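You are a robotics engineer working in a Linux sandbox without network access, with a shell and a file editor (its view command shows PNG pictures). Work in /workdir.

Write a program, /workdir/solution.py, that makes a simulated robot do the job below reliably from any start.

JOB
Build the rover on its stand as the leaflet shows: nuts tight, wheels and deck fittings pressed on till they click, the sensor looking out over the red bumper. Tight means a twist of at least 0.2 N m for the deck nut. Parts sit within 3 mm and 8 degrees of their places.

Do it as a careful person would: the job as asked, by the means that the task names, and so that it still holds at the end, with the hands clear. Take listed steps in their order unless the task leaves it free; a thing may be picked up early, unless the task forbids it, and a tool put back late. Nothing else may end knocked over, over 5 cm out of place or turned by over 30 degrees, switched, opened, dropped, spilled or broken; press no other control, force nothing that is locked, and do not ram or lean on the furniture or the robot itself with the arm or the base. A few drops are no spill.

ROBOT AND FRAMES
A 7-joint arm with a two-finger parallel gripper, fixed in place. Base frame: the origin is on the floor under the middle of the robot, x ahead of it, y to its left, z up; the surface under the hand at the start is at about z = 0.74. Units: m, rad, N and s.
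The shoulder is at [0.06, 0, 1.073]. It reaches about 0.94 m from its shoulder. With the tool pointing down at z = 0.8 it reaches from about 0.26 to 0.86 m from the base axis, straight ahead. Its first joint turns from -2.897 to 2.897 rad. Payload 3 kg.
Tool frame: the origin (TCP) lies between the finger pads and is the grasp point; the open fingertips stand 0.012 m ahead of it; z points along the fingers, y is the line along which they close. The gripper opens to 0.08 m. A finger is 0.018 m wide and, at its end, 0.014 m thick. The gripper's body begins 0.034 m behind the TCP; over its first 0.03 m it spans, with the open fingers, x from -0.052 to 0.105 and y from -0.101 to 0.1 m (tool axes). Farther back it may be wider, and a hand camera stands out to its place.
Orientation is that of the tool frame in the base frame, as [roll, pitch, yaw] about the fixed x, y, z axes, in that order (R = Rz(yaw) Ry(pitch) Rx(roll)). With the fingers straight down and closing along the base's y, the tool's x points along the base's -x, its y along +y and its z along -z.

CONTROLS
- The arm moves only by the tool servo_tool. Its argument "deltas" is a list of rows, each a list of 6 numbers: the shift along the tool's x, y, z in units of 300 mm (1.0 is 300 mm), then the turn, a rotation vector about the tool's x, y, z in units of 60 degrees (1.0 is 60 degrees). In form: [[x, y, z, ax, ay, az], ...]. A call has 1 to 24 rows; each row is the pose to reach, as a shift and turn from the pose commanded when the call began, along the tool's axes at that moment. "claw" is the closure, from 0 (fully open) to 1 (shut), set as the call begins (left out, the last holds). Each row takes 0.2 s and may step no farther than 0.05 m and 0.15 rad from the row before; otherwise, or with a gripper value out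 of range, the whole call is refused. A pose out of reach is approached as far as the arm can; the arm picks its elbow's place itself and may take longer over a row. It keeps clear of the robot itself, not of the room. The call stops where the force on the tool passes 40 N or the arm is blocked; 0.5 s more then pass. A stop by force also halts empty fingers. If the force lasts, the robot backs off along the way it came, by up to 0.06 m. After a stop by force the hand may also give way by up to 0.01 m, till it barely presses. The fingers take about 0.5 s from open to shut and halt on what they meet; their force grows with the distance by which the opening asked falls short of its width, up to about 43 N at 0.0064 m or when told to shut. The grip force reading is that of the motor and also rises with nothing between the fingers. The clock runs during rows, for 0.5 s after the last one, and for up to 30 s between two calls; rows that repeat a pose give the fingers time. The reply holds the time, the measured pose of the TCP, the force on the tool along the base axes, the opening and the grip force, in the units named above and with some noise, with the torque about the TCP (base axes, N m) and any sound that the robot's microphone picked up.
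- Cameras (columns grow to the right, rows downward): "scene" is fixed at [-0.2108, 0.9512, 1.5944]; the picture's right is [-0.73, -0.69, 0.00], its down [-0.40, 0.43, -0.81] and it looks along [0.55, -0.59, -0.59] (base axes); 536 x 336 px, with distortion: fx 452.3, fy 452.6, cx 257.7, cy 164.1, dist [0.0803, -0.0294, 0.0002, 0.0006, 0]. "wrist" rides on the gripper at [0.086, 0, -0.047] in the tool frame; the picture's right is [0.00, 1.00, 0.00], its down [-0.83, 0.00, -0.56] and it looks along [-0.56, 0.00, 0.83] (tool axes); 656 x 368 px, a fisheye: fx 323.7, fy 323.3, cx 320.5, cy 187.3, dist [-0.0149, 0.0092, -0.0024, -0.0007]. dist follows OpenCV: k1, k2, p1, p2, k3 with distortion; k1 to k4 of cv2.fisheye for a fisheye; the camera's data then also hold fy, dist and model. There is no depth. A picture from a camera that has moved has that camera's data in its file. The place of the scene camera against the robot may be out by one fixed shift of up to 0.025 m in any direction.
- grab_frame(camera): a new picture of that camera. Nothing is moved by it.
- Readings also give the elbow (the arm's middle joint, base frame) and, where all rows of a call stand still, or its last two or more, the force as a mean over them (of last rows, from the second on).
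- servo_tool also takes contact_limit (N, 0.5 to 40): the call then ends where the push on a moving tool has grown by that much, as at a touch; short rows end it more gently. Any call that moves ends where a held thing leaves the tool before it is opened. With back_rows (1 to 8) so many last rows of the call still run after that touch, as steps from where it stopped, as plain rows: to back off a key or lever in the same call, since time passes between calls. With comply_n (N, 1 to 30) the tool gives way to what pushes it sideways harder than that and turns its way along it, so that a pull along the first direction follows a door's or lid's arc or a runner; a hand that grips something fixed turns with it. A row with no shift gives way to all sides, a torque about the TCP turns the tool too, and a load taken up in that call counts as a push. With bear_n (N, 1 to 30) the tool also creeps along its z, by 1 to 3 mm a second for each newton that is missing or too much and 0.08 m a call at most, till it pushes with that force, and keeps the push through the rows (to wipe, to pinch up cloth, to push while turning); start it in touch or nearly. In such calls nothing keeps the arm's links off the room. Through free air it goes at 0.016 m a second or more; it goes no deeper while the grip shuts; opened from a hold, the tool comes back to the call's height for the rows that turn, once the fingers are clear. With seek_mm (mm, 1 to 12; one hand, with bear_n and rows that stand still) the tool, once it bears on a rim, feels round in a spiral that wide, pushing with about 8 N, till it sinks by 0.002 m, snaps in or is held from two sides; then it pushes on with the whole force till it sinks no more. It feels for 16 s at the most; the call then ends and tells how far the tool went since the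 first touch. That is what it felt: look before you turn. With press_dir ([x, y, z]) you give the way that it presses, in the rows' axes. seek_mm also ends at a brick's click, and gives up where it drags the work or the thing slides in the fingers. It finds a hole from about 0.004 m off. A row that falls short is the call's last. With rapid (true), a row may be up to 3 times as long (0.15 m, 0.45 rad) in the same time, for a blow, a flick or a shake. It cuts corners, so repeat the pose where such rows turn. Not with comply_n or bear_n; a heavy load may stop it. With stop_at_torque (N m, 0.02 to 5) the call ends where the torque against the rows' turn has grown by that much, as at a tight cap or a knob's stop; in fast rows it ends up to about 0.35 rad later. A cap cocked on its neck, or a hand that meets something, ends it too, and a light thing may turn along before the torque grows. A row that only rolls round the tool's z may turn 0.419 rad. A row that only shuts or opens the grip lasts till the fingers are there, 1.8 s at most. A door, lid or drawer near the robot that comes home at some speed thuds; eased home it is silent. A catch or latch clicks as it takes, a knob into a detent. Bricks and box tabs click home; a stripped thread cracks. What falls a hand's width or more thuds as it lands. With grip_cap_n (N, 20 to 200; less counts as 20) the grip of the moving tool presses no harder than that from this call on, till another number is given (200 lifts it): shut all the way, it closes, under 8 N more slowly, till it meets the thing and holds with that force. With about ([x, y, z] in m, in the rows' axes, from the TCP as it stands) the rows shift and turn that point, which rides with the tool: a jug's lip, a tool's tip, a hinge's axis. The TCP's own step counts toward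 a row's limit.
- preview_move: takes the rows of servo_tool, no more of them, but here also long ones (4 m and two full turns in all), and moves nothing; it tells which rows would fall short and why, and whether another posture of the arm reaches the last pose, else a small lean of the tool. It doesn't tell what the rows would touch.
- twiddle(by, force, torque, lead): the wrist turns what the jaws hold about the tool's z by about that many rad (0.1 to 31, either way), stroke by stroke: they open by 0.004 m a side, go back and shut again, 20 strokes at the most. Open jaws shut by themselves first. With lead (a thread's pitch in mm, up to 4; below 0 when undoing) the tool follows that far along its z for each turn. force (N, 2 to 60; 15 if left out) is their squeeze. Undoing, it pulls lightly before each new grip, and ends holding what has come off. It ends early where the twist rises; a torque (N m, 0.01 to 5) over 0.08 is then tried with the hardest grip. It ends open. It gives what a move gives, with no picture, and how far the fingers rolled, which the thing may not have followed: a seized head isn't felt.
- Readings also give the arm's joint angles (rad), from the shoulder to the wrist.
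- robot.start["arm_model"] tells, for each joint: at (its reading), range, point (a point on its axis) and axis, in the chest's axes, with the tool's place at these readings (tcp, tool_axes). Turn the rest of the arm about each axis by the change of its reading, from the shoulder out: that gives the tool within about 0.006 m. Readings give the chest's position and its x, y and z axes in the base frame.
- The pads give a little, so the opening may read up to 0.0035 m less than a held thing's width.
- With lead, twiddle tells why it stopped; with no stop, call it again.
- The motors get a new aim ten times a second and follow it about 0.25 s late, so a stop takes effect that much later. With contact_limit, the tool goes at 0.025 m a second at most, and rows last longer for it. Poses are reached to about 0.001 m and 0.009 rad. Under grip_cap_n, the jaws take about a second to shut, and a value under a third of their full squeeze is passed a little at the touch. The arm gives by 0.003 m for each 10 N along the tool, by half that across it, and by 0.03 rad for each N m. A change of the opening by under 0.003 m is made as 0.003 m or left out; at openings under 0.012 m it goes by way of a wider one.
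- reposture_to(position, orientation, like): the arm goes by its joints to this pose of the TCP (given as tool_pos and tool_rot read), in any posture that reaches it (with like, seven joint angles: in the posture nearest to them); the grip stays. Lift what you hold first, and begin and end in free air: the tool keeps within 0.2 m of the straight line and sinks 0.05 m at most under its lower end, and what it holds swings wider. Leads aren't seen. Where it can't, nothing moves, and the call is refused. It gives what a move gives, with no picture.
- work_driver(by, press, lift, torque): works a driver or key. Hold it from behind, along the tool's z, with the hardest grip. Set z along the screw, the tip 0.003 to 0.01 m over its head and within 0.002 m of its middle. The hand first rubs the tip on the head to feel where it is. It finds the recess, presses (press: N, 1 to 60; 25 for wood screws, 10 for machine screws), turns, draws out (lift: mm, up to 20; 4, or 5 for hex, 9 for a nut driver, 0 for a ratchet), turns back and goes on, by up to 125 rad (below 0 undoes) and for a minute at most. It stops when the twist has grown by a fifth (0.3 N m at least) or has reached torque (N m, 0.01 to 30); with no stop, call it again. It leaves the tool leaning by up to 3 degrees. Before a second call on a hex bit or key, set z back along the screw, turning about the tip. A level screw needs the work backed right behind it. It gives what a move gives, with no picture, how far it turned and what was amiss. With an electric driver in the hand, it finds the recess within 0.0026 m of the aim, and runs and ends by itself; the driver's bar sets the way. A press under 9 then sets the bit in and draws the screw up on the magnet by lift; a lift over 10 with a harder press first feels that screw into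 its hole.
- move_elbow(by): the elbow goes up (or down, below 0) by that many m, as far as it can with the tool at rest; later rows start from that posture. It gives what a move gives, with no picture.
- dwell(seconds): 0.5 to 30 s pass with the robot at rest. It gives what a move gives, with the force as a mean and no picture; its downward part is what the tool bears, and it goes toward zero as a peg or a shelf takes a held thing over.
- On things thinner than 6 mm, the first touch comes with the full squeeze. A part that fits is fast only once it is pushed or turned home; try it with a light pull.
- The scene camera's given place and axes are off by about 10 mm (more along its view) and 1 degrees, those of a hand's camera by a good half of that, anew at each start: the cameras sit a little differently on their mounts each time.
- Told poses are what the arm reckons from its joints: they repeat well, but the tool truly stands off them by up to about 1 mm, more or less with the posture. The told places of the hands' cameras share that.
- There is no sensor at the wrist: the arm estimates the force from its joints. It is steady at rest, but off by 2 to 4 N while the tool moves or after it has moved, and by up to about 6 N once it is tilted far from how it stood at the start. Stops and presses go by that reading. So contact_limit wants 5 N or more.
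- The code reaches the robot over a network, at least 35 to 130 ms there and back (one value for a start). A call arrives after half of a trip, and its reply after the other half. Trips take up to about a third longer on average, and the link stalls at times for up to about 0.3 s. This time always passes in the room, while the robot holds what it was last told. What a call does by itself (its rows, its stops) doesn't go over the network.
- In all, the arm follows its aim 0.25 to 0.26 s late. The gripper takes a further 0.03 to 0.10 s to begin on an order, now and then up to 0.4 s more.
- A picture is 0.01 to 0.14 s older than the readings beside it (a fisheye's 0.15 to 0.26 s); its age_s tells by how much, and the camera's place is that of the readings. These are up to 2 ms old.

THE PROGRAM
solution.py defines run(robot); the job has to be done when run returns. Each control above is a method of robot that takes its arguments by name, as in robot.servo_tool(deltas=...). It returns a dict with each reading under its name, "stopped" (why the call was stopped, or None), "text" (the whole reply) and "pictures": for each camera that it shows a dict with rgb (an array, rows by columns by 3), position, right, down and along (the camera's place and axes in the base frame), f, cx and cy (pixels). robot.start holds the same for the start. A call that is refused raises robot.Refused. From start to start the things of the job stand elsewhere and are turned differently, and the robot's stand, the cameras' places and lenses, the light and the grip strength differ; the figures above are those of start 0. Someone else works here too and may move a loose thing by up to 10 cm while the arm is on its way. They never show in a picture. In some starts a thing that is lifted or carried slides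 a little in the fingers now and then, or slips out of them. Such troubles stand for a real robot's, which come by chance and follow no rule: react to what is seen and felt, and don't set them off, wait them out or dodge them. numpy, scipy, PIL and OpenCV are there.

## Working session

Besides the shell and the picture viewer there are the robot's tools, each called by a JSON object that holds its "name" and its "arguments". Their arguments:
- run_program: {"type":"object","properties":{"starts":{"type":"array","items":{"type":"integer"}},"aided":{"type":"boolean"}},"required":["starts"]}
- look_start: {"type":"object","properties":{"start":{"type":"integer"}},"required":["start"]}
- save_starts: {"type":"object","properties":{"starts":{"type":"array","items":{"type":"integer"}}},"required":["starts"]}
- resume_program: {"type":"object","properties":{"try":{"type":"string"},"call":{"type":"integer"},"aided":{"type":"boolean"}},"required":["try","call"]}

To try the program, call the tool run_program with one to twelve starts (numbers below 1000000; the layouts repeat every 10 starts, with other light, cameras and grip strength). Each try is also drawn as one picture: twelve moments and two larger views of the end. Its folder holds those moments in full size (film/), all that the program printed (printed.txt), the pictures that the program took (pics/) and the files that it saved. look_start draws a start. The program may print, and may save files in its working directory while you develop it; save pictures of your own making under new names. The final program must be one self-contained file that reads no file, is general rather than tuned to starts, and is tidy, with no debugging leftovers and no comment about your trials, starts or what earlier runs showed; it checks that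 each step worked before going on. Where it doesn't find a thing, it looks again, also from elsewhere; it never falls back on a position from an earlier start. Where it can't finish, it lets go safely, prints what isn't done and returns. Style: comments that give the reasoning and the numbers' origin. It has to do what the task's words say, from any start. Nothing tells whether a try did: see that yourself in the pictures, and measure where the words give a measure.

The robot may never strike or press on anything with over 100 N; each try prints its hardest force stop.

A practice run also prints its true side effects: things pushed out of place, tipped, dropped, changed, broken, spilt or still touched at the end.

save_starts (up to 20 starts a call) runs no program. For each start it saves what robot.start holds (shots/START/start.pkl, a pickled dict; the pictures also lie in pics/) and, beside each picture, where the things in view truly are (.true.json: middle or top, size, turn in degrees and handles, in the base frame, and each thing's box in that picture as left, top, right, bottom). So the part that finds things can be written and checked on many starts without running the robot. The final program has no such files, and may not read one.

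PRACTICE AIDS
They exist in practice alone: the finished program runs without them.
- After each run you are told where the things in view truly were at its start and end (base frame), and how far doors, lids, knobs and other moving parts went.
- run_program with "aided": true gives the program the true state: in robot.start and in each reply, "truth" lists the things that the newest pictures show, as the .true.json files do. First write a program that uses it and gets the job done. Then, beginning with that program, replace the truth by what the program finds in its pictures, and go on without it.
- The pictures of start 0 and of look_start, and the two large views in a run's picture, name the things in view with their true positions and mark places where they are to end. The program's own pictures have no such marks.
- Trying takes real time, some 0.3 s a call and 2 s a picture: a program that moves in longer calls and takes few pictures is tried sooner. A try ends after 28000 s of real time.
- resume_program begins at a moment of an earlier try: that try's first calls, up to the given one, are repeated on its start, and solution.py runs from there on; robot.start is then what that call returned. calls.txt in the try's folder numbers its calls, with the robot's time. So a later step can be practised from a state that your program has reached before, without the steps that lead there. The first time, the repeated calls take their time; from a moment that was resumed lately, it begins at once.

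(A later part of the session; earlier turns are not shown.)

```bash
cd /workdir && ls -la . src dev && wc -l src/*.py && cat src/a_geom.py src/b_solid.py
```

```text
.:
total 44
drwxr-xr-x  9 agent agent 4096 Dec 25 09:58 .
drwxr-xr-x 22 root  root  4096 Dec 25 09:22 ..
drwxr-xr-x  2 agent agent 4096 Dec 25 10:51 dev
drwxr-xr-x  2 agent agent 4096 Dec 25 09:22 pics
drwxr-xr-x 17 agent agent 4096 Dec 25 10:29 runs
drwxr-xr-x 42 agent agent 4096 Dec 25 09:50 shots
-rw-r--r--  1 agent agent 7805 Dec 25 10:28 solution.py
drwxr-xr-x  2 agent agent 4096 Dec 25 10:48 src
drwxr-xr-x  3 agent agent 4096 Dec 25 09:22 start0
drwxr-xr-x  2 agent agent 4096 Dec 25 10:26 v

dev:
total 264
drwxr-xr-x 2 agent agent  4096 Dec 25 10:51 .
drwxr-xr-x 9 agent agent  4096 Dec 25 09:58 ..
-rw-r--r-- 1 agent agent  2213 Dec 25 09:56 ba.py
-rw-r--r-- 1 agent agent  2536 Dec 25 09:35 base.py
-rw-r--r-- 1 agent agent 21002 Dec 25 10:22 cal.pkl
-rw-r--r-- 1 agent agent   207 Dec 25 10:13 ds.py
-rw-r--r-- 1 agent agent   893 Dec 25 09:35 e1.py
-rw-r--r-- 1 agent agent  1249 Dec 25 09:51 e2.py
-rw-r--r-- 1 agent agent  1850 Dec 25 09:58 e3.py
-rw-r--r-- 1 agent agent  1192 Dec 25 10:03 e4.py
-rw-r--r-- 1 agent agent   774 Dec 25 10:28 e5.py
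-rw-r--r-- 1 agent agent  1783 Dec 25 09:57 he0.pkl
-rw-r--r-- 1 agent agent  5158 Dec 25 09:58 kin.py
-rw-r--r-- 1 agent agent  8551 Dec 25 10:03 layouts.json
-rw-r--r-- 1 agent agent  1044 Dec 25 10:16 lib.py
-rw-r--r-- 1 agent agent   631 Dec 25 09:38 mont.py
-rw-r--r-- 1 agent agent 45569 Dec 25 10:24 parts.pkl
-rw-r--r-- 1 agent agent  2871 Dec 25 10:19 pfit.py
-rw-r--r-- 1 agent agent  1278 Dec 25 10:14 rect.py
-rw-r--r-- 1 agent agent  1162 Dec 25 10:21 t1.py
-rw-r--r-- 1 agent agent   820 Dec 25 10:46 t10.py
-rw-r--r-- 1 agent agent   776 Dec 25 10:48 t11.py
-rw-r--r-- 1 agent agent  2124 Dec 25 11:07 t12.py
-rw-r--r-- 1 agent agent  1518 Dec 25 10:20 t2.py
-rw-r--r-- 1 agent agent   414 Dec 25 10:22 t3.py
-rw-r--r-- 1 agent agent  1904 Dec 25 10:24 t4.py
-rw-r--r-- 1 agent agent  3120 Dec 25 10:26 t5.py
-rw-r--r-- 1 agent agent   662 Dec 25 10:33 t6.py
-rw-r--r-- 1 agent agent   297 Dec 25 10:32 t7.py
-rw-r--r-- 1 agent agent  1566 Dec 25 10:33 t8.py
-rw-r--r-- 1 agent agent  1319 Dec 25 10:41 t9.py
-rw-r--r-- 1 agent agent 24215 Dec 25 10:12 truth.json
-rw-r--r-- 1 agent agent   779 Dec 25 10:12 truth.py
-rw-r--r-- 1 agent agent 33022 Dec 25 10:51 worlds.pkl

src:
total 84
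drwxr-xr-x 2 agent agent  4096 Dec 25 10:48 .
drwxr-xr-x 9 agent agent  4096 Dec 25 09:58 ..
-rw-r--r-- 1 agent agent  1903 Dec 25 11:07 a_geom.py
-rw-r--r-- 1 agent agent  8999 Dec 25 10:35 b_solid.py
-rw-r--r-- 1 agent agent  5998 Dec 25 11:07 c_shapes.py
-rw-r--r-- 1 agent agent 10583 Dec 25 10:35 d_picture.py
-rw-r--r-- 1 agent agent 10594 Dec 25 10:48 e_find.py
-rw-r--r-- 1 agent agent 12415 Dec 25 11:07 f_arm.py
-rw-r--r-- 1 agent agent 12211 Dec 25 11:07 g_plan.py
   95 src/a_geom.py
  203 src/b_solid.py
  119 src/c_shapes.py
  203 src/d_picture.py
  209 src/e_find.py
  261 src/f_arm.py
  233 src/g_plan.py
 1323 total
import functools
import heapq
import itertools
import time

import cv2
import numpy as np
from scipy.spatial.transform import Rotation

# ---------------------------------------------------------------------------
# Poses are 4 x 4 matrices.  Lengths are metres, except in the shape tables.
# ---------------------------------------------------------------------------
MM = 0.001
DEG = np.pi / 180
EX, EY, EZ = np.eye(3)


def unit(v):
    v = np.asarray(v, float)
    return v / np.maximum(np.linalg.norm(v, axis=-1, keepdims=True), 1e-12)


def pose(p=(0, 0, 0), R=None):
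    T = np.eye(4)
    T[:3, 3] = p
    if R is not None:
        T[:3, :3] = R
    return T


def shift(x=0.0, y=0.0, z=0.0):
    return pose((x, y, z))


def turn(vector):
    return pose(R=cv2.Rodrigues(np.asarray(vector, float))[0])


def rot_x(a):
    return turn(a * EX)


def rot_y(a):
    return turn(a * EY)


def rot_z(a):
    return turn(a * EZ)


def inv(T):
    return pose(-T[:3, :3].T @ T[:3, 3], T[:3, :3].T)


def apply(T, points):
    return np.asarray(points, float) @ T[:3, :3].T + T[:3, 3]


def moved(T, offset):
    """T displaced along the base axes."""
    return pose(T[:3, 3] + offset, T[:3, :3])


def rotvec(T):
    return Rotation.from_matrix(T[:3, :3]).as_rotvec()


def gap(A, B):
    """Distance and angle between two poses."""
    D = inv(A) @ B
    return np.linalg.norm(D[:3, 3]), np.linalg.norm(rotvec(D))


def blend(A, B, t):
    D = inv(A) @ B
    return A @ pose(t * D[:3, 3]) @ turn(t * rotvec(D))


def heading(v):
    return np.arctan2(v[1], v[0])


def level(a):
    return np.array([np.cos(a), np.sin(a), 0.0])


def wrap(a):
    return (a + np.pi) % (2 * np.pi) - np.pi


def frame(z, x, p=(0, 0, 0)):
    """The pose with this z axis whose x axis is as near to x as it can be."""
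    z = unit(z)
    x = unit(x - z * (z @ x))
    return pose(p, np.stack([x, np.cross(z, x), z], 1))


# ---------------------------------------------------------------------------
# Solids.  Every thing is a few boxes, rods and balls.  The same shapes serve
# to predict edges in a picture and to keep the hand clear.
# ---------------------------------------------------------------------------
TABLE_Z = 0.7405

# Colours (R, G, B) of upward faces in a picture scaled so that the table is 1, 1, 1.
PAINT = {
    "table": (1.0, 1.0, 1.0),
    "blue": (0.25, 0.5, 1.05),
    "orange": (1.55, 0.66, 0.17),
    "red": (1.4, 0.25, 0.22),
    "yellow": (1.5, 1.15, 0.2),
    "brass": (1.15, 0.78, 0.12),
    "green": (0.2, 0.75, 0.28),
    "wood": (1.3, 1.0, 0.6),
    "black": (0.3, 0.3, 0.3),
    "white": (1.4, 1.4, 1.38),
    "steel": (1.2, 1.2, 1.2),
    "paper": (1.5, 1.5, 1.45),
    "hole": (0.3, 0.3, 0.3),
    "hand": (0.5, 0.5, 0.5),
}
COLOUR = {name: i for i, name in enumerate(PAINT)}
RGB = np.array(list(PAINT.values()))


class Solid:
    def __init__(self, kind, colour, T, half, bevel=0.0):
        self.kind, self.colour, self.T = kind, COLOUR[colour], T
        self.half, self.bevel = np.asarray(half, float), bevel
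        self.radius = np.linalg.norm(self.half)
        self.points = self.skin(np.clip(self.radius / 4, 3 * MM, 10 * MM))

    def distance(self, p):
        """Signed distance of points given in the solid's own frame."""
        if self.kind == "ball":
            return np.linalg.norm(p, axis=-1) - self.half[0]
        if self.kind == "rod":
            q = np.stack([np.hypot(p[..., 0], p[..., 1]), np.abs(p[..., 2])], -1) - self.half[1:]
        else:
            q = np.abs(p) - self.half
        return np.linalg.norm(np.maximum(q, 0), axis=-1) + np.minimum(q.max(-1), 0)

    def hit(self, o, d):
        """Depth (inf for a miss) and normal where the rays from o along d enter."""
        d = np.where(np.abs(d) < 1e-9, 1e-9, d)
        t0, t1 = (-self.half - o) / d, (self.half - o) / d
        near, far = np.minimum(t0, t1), np.maximum(t0, t1)
        normal = -np.sign(d) * np.eye(3)[near.argmax(1)]
        near, far = near.max(1), far.min(1)
        if self.kind != "box":
            round_axes = np.array([1, 1, self.kind == "ball"])
            e, c = d * round_axes, o * round_axes
            a, b = (e * e).sum(1), e @ c
            root = b * b - a * (c @ c - self.half[0] ** 2)
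            width = np.sqrt(np.maximum(root, 0))
            enter, leave = (-b - width) / a, (-b + width) / a
            side = enter >= near
            normal[side] = (c + e[side] * enter[side, None]) / self.half[0]
            near, far = np.maximum(near, enter), np.where(root > 0, np.minimum(far, leave), -1)
        return np.where((near < far) & (near > 0), near, np.inf), normal

    def edges(self, step):
        """Points along the fixed edges, with the normals of the two faces that meet there."""
        rows = [np.zeros((0, 9))]
        if self.kind == "box":
            for a, s, t in itertools.product(range(3), (-1, 1), (-1, 1)):
                along, n1, n2 = np.roll(np.eye(3), -a, 0) * [[1], [s], [t]]
                u = spread(self.half[a] - self.bevel, step)
                p = (n1 + n2) * self.half + np.outer(u, along)
                rows.append(np.hstack([p, np.tile(np.r_[n1, n2], (len(p), 1))]))
        elif self.kind == "rod":
            out = ring(max(12, int(2 * np.pi * self.half[0] / step)))
            for s in (-1, 1):
                rows.append(np.hstack([(out + s * EZ) * self.half, out, np.tile(s * EZ, (len(out), 1))]))
        return np.vstack(rows)

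    def limb(self, eye, step):
        """Points and tangents where the round surface turns away from the eye."""
        r = self.half[0]
        if self.kind == "ball":
            F = frame(eye, np.array([0.6, 0.48, 0.64]))[:3, :3]
            out = ring(int(2 * np.pi * r / step))
            return r * out @ F.T, np.cross(EZ, out) @ F.T
        reach = np.hypot(eye[0], eye[1])
        if self.kind == "box" or reach <= r:
            return np.zeros((0, 3)), np.zeros((0, 3))
        u = np.outer(spread(self.half[2] - self.bevel, step), EZ)
        p = np.vstack([r * level(heading(eye) + s * np.arccos(r / reach)) + u for s in (-1, 1)])
        return p, np.tile(EZ, (len(p), 1))

    def skin(self, step):
        """Points all over the surface, corners included."""
        if self.kind == "box":
            axes = [np.linspace(-h, h, int(2 * h / step) + 2) for h in self.half]
            p = np.stack(np.meshgrid(*axes), -1).reshape(-1, 3)
            return p[(np.abs(p) > self.half - 1e-9).any(1)]
        r, h = self.half[1:]
        out = ring(max(8, int(2 * np.pi * r / step)))
        if self.kind == "ball":
            return np.vstack([r * (out * np.cos(a) + EZ * np.sin(a)) for a in np.linspace(-1.4, 1.4, 7)])
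        side = [r * out + z * EZ for z in np.linspace(-h, h, int(2 * h / step) + 2)]
        ends = [k * ring(max(3, int(2 * np.pi * k / step))) + z * EZ
                for k in np.arange(r - step, 0, -step) for z in (-h, h)]
        return np.vstack(side + ends)


def spread(half, step):
    n = int(2 * half / step + 0.3)
    return (np.arange(n) - (n - 1) / 2) * step


def ring(n):
    a = np.arange(n) * 2 * np.pi / n
    return np.stack([np.cos(a), np.sin(a), 0 * a], 1)


def box(colour, x, y, z, bevel=0.0):
    """Each extent is (from, to) in mm, or one number for -it to +it."""
    low, high = np.array([sorted(e) if np.ndim(e) else (-e, e) for e in (x, y, z)]).T * MM
    return Solid("box", colour, pose((low + high) / 2), (high - low) / 2, bevel * MM)


def rod(colour, radius, axis, span, at=(0, 0, 0), bevel=0.0):
    middle = (np.array(at) + np.mean(span) * axis) * MM
    half = np.array([radius, radius, np.ptp(span) / 2]) * MM
    return Solid("rod", colour, frame(axis, np.roll(axis, 1), middle), half, bevel * MM)


def ball(colour, radius, at):
    return Solid("ball", colour, pose(np.array(at) * MM), [radius * MM] * 3)


class Shape:
    def __init__(self, *solids):
        self.solids = solids
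        self.points = np.vstack([apply(s.T, s.skin(3.5 * MM if s.radius < 0.15 else 10 * MM)) for s in solids])
        low, high = self.points.min(0), self.points.max(0)
        self.middle = (low + high) / 2
        self.radius = np.linalg.norm(self.points - self.middle, axis=1).max()
        self.step = np.clip(self.radius / 20, 1.2 * MM, 3 * MM)
        self.edges = [s.edges(self.step) for s in solids]

    def outline(self, eye):
        """Edge points that face the eye: sharp corner, rounded place, tangent, solid's number."""
        rows = []
        for i, (solid, edges) in enumerate(zip(self.solids, self.edges)):
            e = apply(inv(solid.T), eye)
            p, n1, n2 = np.split(edges, 3, 1)
            f1, f2 = (n1 * (e - p)).sum(1, keepdims=True), (n2 * (e - p)).sum(1, keepdims=True)
            # On a rounded edge the outline lies where the normal is square to the view.
            m = unit(np.where(f1 * f2 < 0, n1 * np.abs(f2) + n2 * np.abs(f1), n1 + n2))
            keep = np.maximum(f1, f2)[:, 0] > 0
            limb, along = solid.limb(e, self.step)
            sharp = np.vstack([p[keep], limb])
            true = np.vstack([(p + solid.bevel * (m - n1 - n2))[keep], limb])
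            along = np.vstack([np.cross(n1, n2)[keep], along]) @ solid.T[:3, :3].T
            rows.append(np.c_[apply(solid.T, sharp), apply(solid.T, true), along, np.full(len(sharp), i)])
        rows = np.vstack(rows)
        return rows[:, 0:3], rows[:, 3:6], rows[:, 6:9], rows[:, 9].astype(int)


class Body:
    """A shape at a pose in the base frame."""

    def __init__(self, shape, T):
        self.shape, self.T = shape, T

    @property
    def middle(self):
        return apply(self.T, self.shape.middle)

    def distance(self, points):
        p = apply(inv(self.T), points)
        return np.min([s.distance(apply(inv(s.T), p)) for s in self.shape.solids], 0)


def cast(bodies, eye, rays):
    """First hit of each ray: depth, colour, normal, and the numbers of the body and its solid."""
    n = len(rays)
    depth = np.where(rays[:, 2] < 0, (TABLE_Z - 0.005 - eye[2]) / np.minimum(rays[:, 2], -1e-6), 9.0)
    colour, normal, owner = np.zeros(n, int), np.tile(EZ, (n, 1)), np.full((n, 2), -1)

    def passing(middle, radius):
        v = middle - eye
        return np.flatnonzero(rays @ v > np.sqrt(max(v @ v - radius ** 2, 0)) - 1e-9 - (v @ v < radius ** 2))

    for b, body in enumerate(bodies):
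        if not len(passing(body.middle, body.shape.radius)):
            continue
        for s, solid in enumerate(body.shape.solids):
            T = body.T @ solid.T
            i = passing(T[:3, 3], solid.radius)
            if len(i):
                t, face = solid.hit((eye - T[:3, 3]) @ T[:3, :3], rays[i] @ T[:3, :3])
                first = t < depth[i]
                i = i[first]
                depth[i], colour[i], owner[i] = t[first], solid.colour, (b, s)
                normal[i] = face[first] @ T[:3, :3].T
    return depth, colour, normal, owner
```

```bash
cd /workdir && cat src/c_shapes.py src/d_picture.py
```

```text
def pocket(x, y, a, b):
    """Walls 3 mm thick and 6 mm high round a floor of 2a by 2b."""
    return [box("blue", (x - a - 3.1, x + a + 3.1), (y + s * b, y + s * (b + 3.1)), (0, 6.1)) for s in (-1, 1)] + \
           [box("blue", (x + s * a, x + s * (a + 3.1)), (y - b, y + b), (0, 6.1)) for s in (-1, 1)]


CORNERS = list(itertools.product((1, -1), (1, -1)))
CHASSIS = Shape(
    box("blue", 83.9, 52.8, (-4, 0)),
    box("red", (77, 84), 45, (0, 14.2), 1),
    *pocket(0, 0, 29.35, 17.35),
    *[wall for sx, sy in CORNERS for wall in pocket(39 * sx, 40 * sy, 31.35, 9.85)],
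    *[rod("blue", 2.7, EZ, (0, 22), (52 * s, 0, 0)) for s in (1, -1)],
    *[rod("steel", 3.1, EZ, (22, 39.6), (52 * s, 0, 0), 2) for s in (1, -1)],
    box("wood", 92, 45, (-9, -4)),
    box("wood", 18, 60, (-9, -4)),
    *[box("wood", (85 * s, 92 * s), 30, (-4, 1.8)) for s in (1, -1)],
    *[box("wood", 18, (54 * s, 60 * s), (-4, 1.8)) for s in (1, -1)])
STAND = Shape(box("wood", 70, 30, (-54, -9)))
DECK = Shape(
    box("orange", (-84, 108), 50, (0, 4)),
    box("black", 12.1, 15.1, (4, 20), 1),
    *[rod("hole", 3.5, EZ, (-0.02, 4.02), (52 * s, 0, 0)) for s in (1, -1)],
    *[rod("orange", 3.1, EZ, (4, 11.5), (95, 38 * s, 0)) for s in (1, -1)],
    box("orange", (91.5, 98.5), 5, (4, 12.5)))
PACK = Shape(box("black", 28.9, 16.9, 9.5, 1.5), box("white", 20, 13, (9.4, 9.52)))
MOTOR = Shape(
    box("yellow", (-31, 7.5), 9.4, 11, 1),
    box("steel", (7.5, 26.5), 8.5, 11, 3),
    box("black", (26.5, 30.7), 7.6, 9.3, 1),
    rod("white", 3.9, EY, (9.4, 15.4), (-19.5, 0, 0)),
    rod("white", 2.8, EY, (15.4, 25.4), (-19.5, 0, 0), 0.5))
SPACER = Shape(rod("white", 7.4, EZ, (-11, 11)), rod("hole", 3.2, EZ, (-11.02, 11.02)))
NUT = Shape(rod("brass", 12.75, EZ, (-7, 7)), rod("hole", 3, EZ, (-7.02, 7.02)))
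WHEEL = Shape(
    rod("black", 27.9, EZ, (-10, 10), bevel=3),
    rod("white", 20.5, EZ, (-10.02, 10.02)),
    rod("hole", 2.8, EZ, (-10.04, 0)),
    rod("red", 4.4, EZ, (0, 10.5)))
CRADLE = Shape(
    box("wood", 85, 20, (0, 5)),
    *[box("wood", (50 * s + 20 * t - 3, 50 * s + 20 * t + 3), 20, (5, 10)) for s, t in CORNERS])
CONTROL = Shape(box("green", 21.8, 27.8, 11, 1.5), box("white", 18, 24, (10.9, 11.02)))
BEACON = Shape(rod("black", 8, EZ, (0, 9.2)), rod("red", 7.9, EZ, (9.2, 16)), ball("red", 7.88, (0, 0, 16)))
SENSOR = Shape(
    box("white", 10, 11, (0, 26), 0.5),
    box("white", (-9.2, 2), 23, (26, 46), 1.5),
    *[rod("steel", 7, EX, (2, 12), (0, 12 * s, 36)) for s in (1, -1)])
LEAFLET_WIDTH = 0.43
LEAFLET = Shape(box("paper", (-310, 0), 220, (-3, 0)))

# The hand in the tool frame: its tapering bar, the box opposite the camera, the camera, the wrist.
PALM = Shape(
    box("hand", 20, 101, (-60, -34)),
    box("hand", 26, 102, (-85, -55)),
    box("hand", 32, 102, (-145, -80)),
    box("hand", (-52, -20), 20, (-82, -45)),
    box("hand", (20, 105), 22, (-90, -58)),
    box("hand", (72, 97), 22, (-60, -52)),
    box("hand", (72, 88), 22, (-52, -45)),
    box("hand", 48, 48, (-230, -110)))
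# One finger, with its pad at y = 0.
FINGER = Shape(
    box("hand", 9, (0, 14.2), (-7, 12)),
    box("hand", 9.5, (2, 18), (-13, -7)),
    box("hand", 10, (5, 22.5), (-19, -13)),
    box("hand", 10.5, (9, 26), (-36, -19)))


def fingers(tool, opening):
    return [Body(FINGER, tool @ rot_z(a) @ shift(y=opening / 2)) for a in (0, np.pi)]


def resting(shape, T):
    """The shape turned as by T, lying on the table with its middle over the origin."""
    return moved(T, np.r_[-apply(T, shape.middle)[:2], TABLE_Z - apply(T, shape.points)[:, 2].min()])


class Kind:
    """What the parts of one kind have in common.

    key    the colour by which to spot one.
    ups    its own axes that may point up when it lies on the table; the first `usual` of
           them are how it is laid out, the others how it may lie after a fall.
    grips  (point in mm, closing axis, width in mm), the best first.
    fold   in how many turns about its z it looks alike; 0 for a round part.
    rise   how many mm above the grip's point to hold it, so that the fingertips clear its seat."""

    def __init__(self, name, count, shape, key, ups, usual, grips, fold, rise=0):
        self.name, self.count, self.shape, self.key = name, count, shape, COLOUR[key]
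        self.usual, self.fold, self.rise = usual, fold, rise * MM
        self.grips = [(np.array(point) * MM, axis, width * MM) for point, axis, width in grips]
        self.rests = [resting(shape, inv(frame(up, EX if abs(up[0]) < 0.5 else EZ))) for up in ups]


# Laid face down, the sensor rests on its eyes and its foot, 4 degrees off level.
FACE_DOWN = np.array([-np.cos(4 * DEG), 0, np.sin(4 * DEG)])
KINDS = {k.name: k for k in (
    Kind("deck", 1, DECK, "orange", [EZ], 1, [((0, 0, 19), EY, 30), ((0, 0, 19), EX, 24)], 1),
    Kind("wheel", 4, WHEEL, "black", [EY, EY, EZ, -EZ], 1, [((0, 0, 0), EY, 56)], 0, 4),
    Kind("control unit", 1, CONTROL, "green", [EZ, -EZ, EX, EY], 1, [((0, 0, 0), EX, 44), ((0, 0, 0), EY, 56)], 2, 4),
    Kind("power pack", 1, PACK, "black", [EZ, -EZ, EY, EX], 1, [((0, 0, 0), EY, 34), ((0, 0, 0), EX, 58)], 2, 11),
    Kind("motor", 4, MOTOR, "yellow", [EZ, -EZ, EY, EX], 2,
         [((-2.5, 0, 0), EY, 19), ((-2.5, 0, 0), EZ, 22), ((0, 0, 0), EX, 62)], 1, 11),
    Kind("nut", 2, NUT, "yellow", [EZ, EY], 1, [((0, 0, 0), EY, 25.5)], 0, 7.5),
    Kind("beacon", 2, BEACON, "red", [EY, EZ], 1, [((0, 0, 11), EY, 16)], 0, 4),
    Kind("sensor", 1, SENSOR, "white", [FACE_DOWN, EZ, EX, -EZ], 1, [((-2, 0, 36), EY, 46), ((0, 0, 12), EY, 22)], 1, 4),
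    Kind("spacer", 2, SPACER, "white", [EZ, EY], 1, [((0, 0, 0), EY, 14.8)], 0, 6))}
KINDS["wheel"].rests[0][2, 3] += 5 * MM  # a wheel stands on the board of its cradle
ROVER = Kind("chassis", 1, CHASSIS, "blue", [EZ], 1, [], 1)
ROVER.rests[0][2, 3] += 45 * MM  # the stand's pedestal


class Part(Body):
    def __init__(self, kind, T):
        super().__init__(kind.shape, T)
        self.kind, self.score, self.fitted = kind, 0.0, False


# ---------------------------------------------------------------------------
# Pictures, and fitting the shapes' edges to them
# ---------------------------------------------------------------------------
# Rows: brightness (played down, since shadows change it), red-green, yellow-blue.
OPPONENT = np.array([[0.33, 0.33, 0.33], [0.7, -0.7, 0.0], [0.4, 0.4, -0.8]], np.float32)


class Picture:
    def __init__(self, data, mount=np.eye(4), hand=()):
        self.focal = np.array([data["f"], data["fy"]])
        self.centre = np.array([data["cx"], data["cy"]])
        self.dist, self.fisheye = np.array(data["dist"], float), data["model"] == "fisheye"
        self.told = frame(data["along"], data["right"], data["position"])
        self.T, self.hand = self.told @ mount, list(hand)
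        rgb = data["rgb"].astype(np.float32)
        self.size = np.array(rgb.shape[1::-1])
        # The grey table fills most of any picture: its colour gives the cast and the exposure.
        sample = rgb[::4, ::4].reshape(-1, 3)
        grey = (np.ptp(sample, axis=1) < 0.3 * sample.max(1)) & (sample.max(1) > 45)
        self.rgb = rgb / np.median(sample[grey] if grey.any() else sample + 1, 0).astype(np.float32)
        self.channels = self.rgb @ OPPONENT.T

    def labels(self):
        return paints(self)

    @property
    def eye(self):
        return self.T[:3, 3]

    def project(self, points):
        p = (points - self.eye) @ self.T[:3, :3]
        r, k = np.maximum(np.hypot(p[..., 0], p[..., 1]), 1e-9), self.dist
        if self.fisheye:
            a = np.minimum(np.arctan2(r, p[..., 2]), 1.4)
            a = a * np.polyval([k[3], k[2], k[1], k[0], 1], a * a)
        else:
            a = np.minimum(r / np.maximum(p[..., 2], 1e-6), 1.3)
            a = a * np.polyval([k[4], k[1], k[0], 1], a * a)
        return self.centre + self.focal * p[..., :2] * (a / r)[..., None]

    def rays(self, pixels):
        n = ((np.asarray(pixels, float) - self.centre) / self.focal).reshape(-1, 1, 2)
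        undo = cv2.fisheye.undistortPoints if self.fisheye else cv2.undistortPoints
        n = undo(n, np.eye(3), self.dist).reshape(-1, 2)
        return unit(np.c_[n, np.ones(len(n))] @ self.T[:3, :3].T)

    def on_plane(self, pixels, z):
        d = self.rays(pixels)
        return self.eye + d * ((z - self.eye[2]) / np.minimum(d[:, 2:], -0.05))

    def inside(self, pixels, border=4):
        # The fisheye's image circle ends 1.08 rad off its axis.
        lit = np.linalg.norm((pixels - self.centre) / self.focal, axis=-1) < 1.03
        return lit & (pixels >= border).all(-1) & (pixels < self.size - 1 - border).all(-1)


def sample(image, pixels):
    flat = pixels.reshape(-1, 2).astype(np.float32)
    grid = np.resize(flat, (len(flat) // 512 + 1, 512, 2))
    values = cv2.remap(image, grid, None, cv2.INTER_LINEAR, borderMode=cv2.BORDER_REPLICATE)
    return values.reshape(-1, *image.shape[2:])[:len(flat)].reshape(pixels.shape[:-1] + image.shape[2:])


class Edges:
    """The edges of one body that a picture should show, with the change of colour across each."""

    def __init__(self, picture, body, others):
        self.picture, self.body = picture, body
        sharp, true, along, solid = body.shape.outline(apply(inv(body.T), picture.eye))
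        points, along = apply(body.T, sharp), along @ body.T[:3, :3].T
        pixels = picture.project(points)
        tangent = picture.project(points + MM * along) - pixels
        length = np.linalg.norm(tangent, axis=1)
        span = np.linalg.norm(points - picture.eye, axis=1)
        keep = picture.inside(pixels) & (length * span > 0.3 * MM * picture.focal[0])
        self.points, self.solid = true[keep], solid[keep]
        self.normal = unit(tangent[keep]) @ [[0, 1], [-1, 0]]
        self.change, self.weight, self.colours = np.zeros((0, 3)), np.zeros(0), np.zeros((0, 2), int)
        if not keep.any():
            return
        # Rays close by and a blur's width off, on both sides, tell what meets at the edge.
        probes = pixels[keep] + np.array([-2.6, -0.4, 0.4, 2.6])[:, None, None] * self.normal
        hits = cast([body] + list(others) + picture.hand, picture.eye, picture.rays(probes))
        depth, colour, normal, owner = (h.reshape(4, keep.sum(), *h.shape[1:]) for h in hits)
        own = ((owner[1:3, :, 0] == 0) & (owner[1:3, :, 1] == self.solid)).any(0)
        seen = own & (depth[1:3].min(0) > span[keep] - 2 * MM) & (colour != COLOUR["hand"]).all(0)
        # Upright faces get less light, and so does what lies behind an edge.
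        shade = 0.72 + 0.28 * normal[..., 2]
        shade *= np.where(depth > span[keep] + 3.5 * MM, np.where(colour == 0, 0.92, 0.72), 1)
        expected = RGB[colour] * shade[..., None] @ OPPONENT.T
        change = expected[2] - expected[1]
        size = np.linalg.norm(change, axis=1)
        crowd = np.linalg.norm(expected[[0, 3]] - expected[[1, 2]], axis=2).sum(0)
        weight = np.minimum(size / 0.4, 1) / (1 + (3 * crowd / (size + 1e-6)) ** 2)
        weight *= np.minimum(length[keep] * body.shape.step / MM / 3, 1)  # points 3 px apart count fully
        seen &= (size > 0.08) & (weight > 0.03)
        self.points, self.solid, self.normal = self.points[seen], self.solid[seen], self.normal[seen]
        self.change, self.weight, self.colours = unit(change[seen]), weight[seen], colour[1:3].T[seen]

    def pixels(self):
        return self.picture.project(apply(self.body.T, self.points))

    def search(self, reach):
        """Find each edge within reach (px) of where it is expected."""
        steps = np.arange(-2 * int(reach + 2.5), 2 * int(reach + 2.5) + 1) / 2
        start = self.pixels()
        line = start[:, None] + steps[:, None] * self.normal[:, None]
        side = (self.normal @ [[0, 1], [-1, 0]])[:, None]
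        profile = sum(sample(self.picture.channels, line + k * side) for k in (-1, 0, 1)) / 3
        value = np.einsum("nsc,nc->ns", profile, self.change)
        slope = (value[:, 3:-1] - value[:, 1:-3] + value[:, 4:] - value[:, :-4]) / 3
        left, peak, right, at = slope[:, :-2], slope[:, 1:-1], slope[:, 2:], steps[3:-3]
        merit = np.where((peak >= left) & (peak > right), peak, 0) * np.exp(-(at / reach) ** 2)
        i, j = np.arange(len(merit)), merit.argmax(1)
        left, peak, right = left[i, j], peak[i, j], right[i, j]
        offset = at[j] + np.clip(0.25 * (right - left) / np.maximum(2 * peak - left - right, 1e-6), -0.5, 0.5)
        self.found = start + offset[:, None] * self.normal
        # The grain makes slopes of about 0.01 a pixel.
        self.strength = np.clip((peak - 0.012) / 0.04, 0, 1) * (merit[i, j] > 0)

    def misfit(self):
        return ((self.found - self.pixels()) * self.normal).sum(1)

    def jacobian(self, T):
        """Pixels along the normal for a twist of the body, given in the frame T."""
        points = apply(self.body.T, self.points)
        shifted = self.picture.project(points + 1e-5 * T[:3, :3].T[:, None]) - self.picture.project(points)
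        slope = (shifted * self.normal).sum(2).T / 1e-5
        return np.hstack([slope, np.cross(apply(inv(T), points), slope)])


def twist(x):
    return pose(x[:3]) @ turn(x[3:])


def agreement(edges):
    """The share of the expected edges that the pictures show in place, and their total weight."""
    total = sum(e.weight.sum() for e in edges)
    met = sum((e.weight * e.strength * np.exp(-(e.misfit() / 1.3) ** 2)).sum() for e in edges)
    return met / max(total, 1e-6), total


def fit(body, pictures, others, slack, axes=None, reaches=(6, 4, 3, 2, 2)):
    """Move the body so that its edges meet those of the pictures.

    slack holds how far it may be expected to shift along and turn about the three
    axes (default: the base's), about its middle.  Returns the agreement and its weight."""
    home = body.T
    F = pose(body.middle, None if axes is None else axes[:3, :3])
    x = np.zeros(6)
    for k, reach in enumerate(reaches):
        if k in (0, len(reaches) - 3):
            edges = [e for e in (Edges(p, body, others) for p in pictures) if len(e.points)]
        for e in edges:
            e.search(reach)
        for _ in range(3):
            H = np.diag(1 / np.maximum(slack, 1e-7) ** 2)
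            g = -H @ x
            for e in edges:
                r, J = e.misfit(), e.jacobian(moved(F, F[:3, :3] @ x[:3]))
                w = e.weight * e.strength / (1 + (r / (0.3 * reach)) ** 2) ** 2
                H, g = H + J.T @ (w[:, None] * J), g + J.T @ (w * r)
            x = x + np.linalg.solve(H, g)
            body.T = F @ twist(x) @ inv(F) @ home
    return agreement(edges)


def calibrate(bodies, pictures, others, mount):
    """Fit the bodies, which stand level, and the camera's mount together.  Returns the mount.

    The told place of the camera is off by about 6 mm and 0.6 degrees, always alike.  Each
    picture is also off by a little of its own, since the arm's readings are not exact."""
    nb = 6 * len(bodies)
    slack = np.r_[[8 * MM] * 3, [1 * DEG] * 3,
                  np.tile([1, 1, 1, 1e-5, 1e-5, 1], len(bodies)),
                  np.tile([0.15 * MM] * 3 + [0.03 * DEG] * 3, len(pictures))]
    x = np.r_[mount[:3, 3], rotvec(mount), np.zeros(len(slack) - 6)]
    homes = [b.T for b in bodies]
    for reach in (14, 10, 7, 5, 3, 2, 2):
        edges = [(i, j, Edges(p, b, [o for o in bodies + others if o is not b]))
                 for i, b in enumerate(bodies) for j, p in enumerate(pictures)]
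        edges = [item for item in edges if len(item[2].points)]
        for _, _, e in edges:
            e.search(reach)
        for _ in range(3):
            H = np.diag(1 / slack ** 2)
            g = -H @ x
            for i, j, e in edges:
                r, camera = e.misfit(), -e.jacobian(e.picture.T)
                J = np.hstack([camera, e.jacobian(pose(e.body.T[:3, 3])), camera])
                k = np.r_[0:6, 6 + 6 * i:12 + 6 * i, 6 + nb + 6 * j:12 + nb + 6 * j]
                w = e.weight * e.strength / (1 + (r / (0.3 * reach)) ** 2) ** 2
                H[np.ix_(k, k)] += J.T @ (w[:, None] * J)
                g[k] += J.T @ (w * r)
            x = x + np.linalg.solve(H, g)
            for body, home, d in zip(bodies, homes, x[6:6 + nb].reshape(-1, 6)):
                body.T = pose(home[:3, 3] + d[:3], turn(d[3:])[:3, :3] @ home[:3, :3])
            for picture, d in zip(pictures, x[6 + nb:].reshape(-1, 6)):
                picture.T = picture.told @ twist(x[:6]) @ twist(d)
    return twist(x[:6]), agreement([e for i, _, e in edges if i == 0])[0]
```

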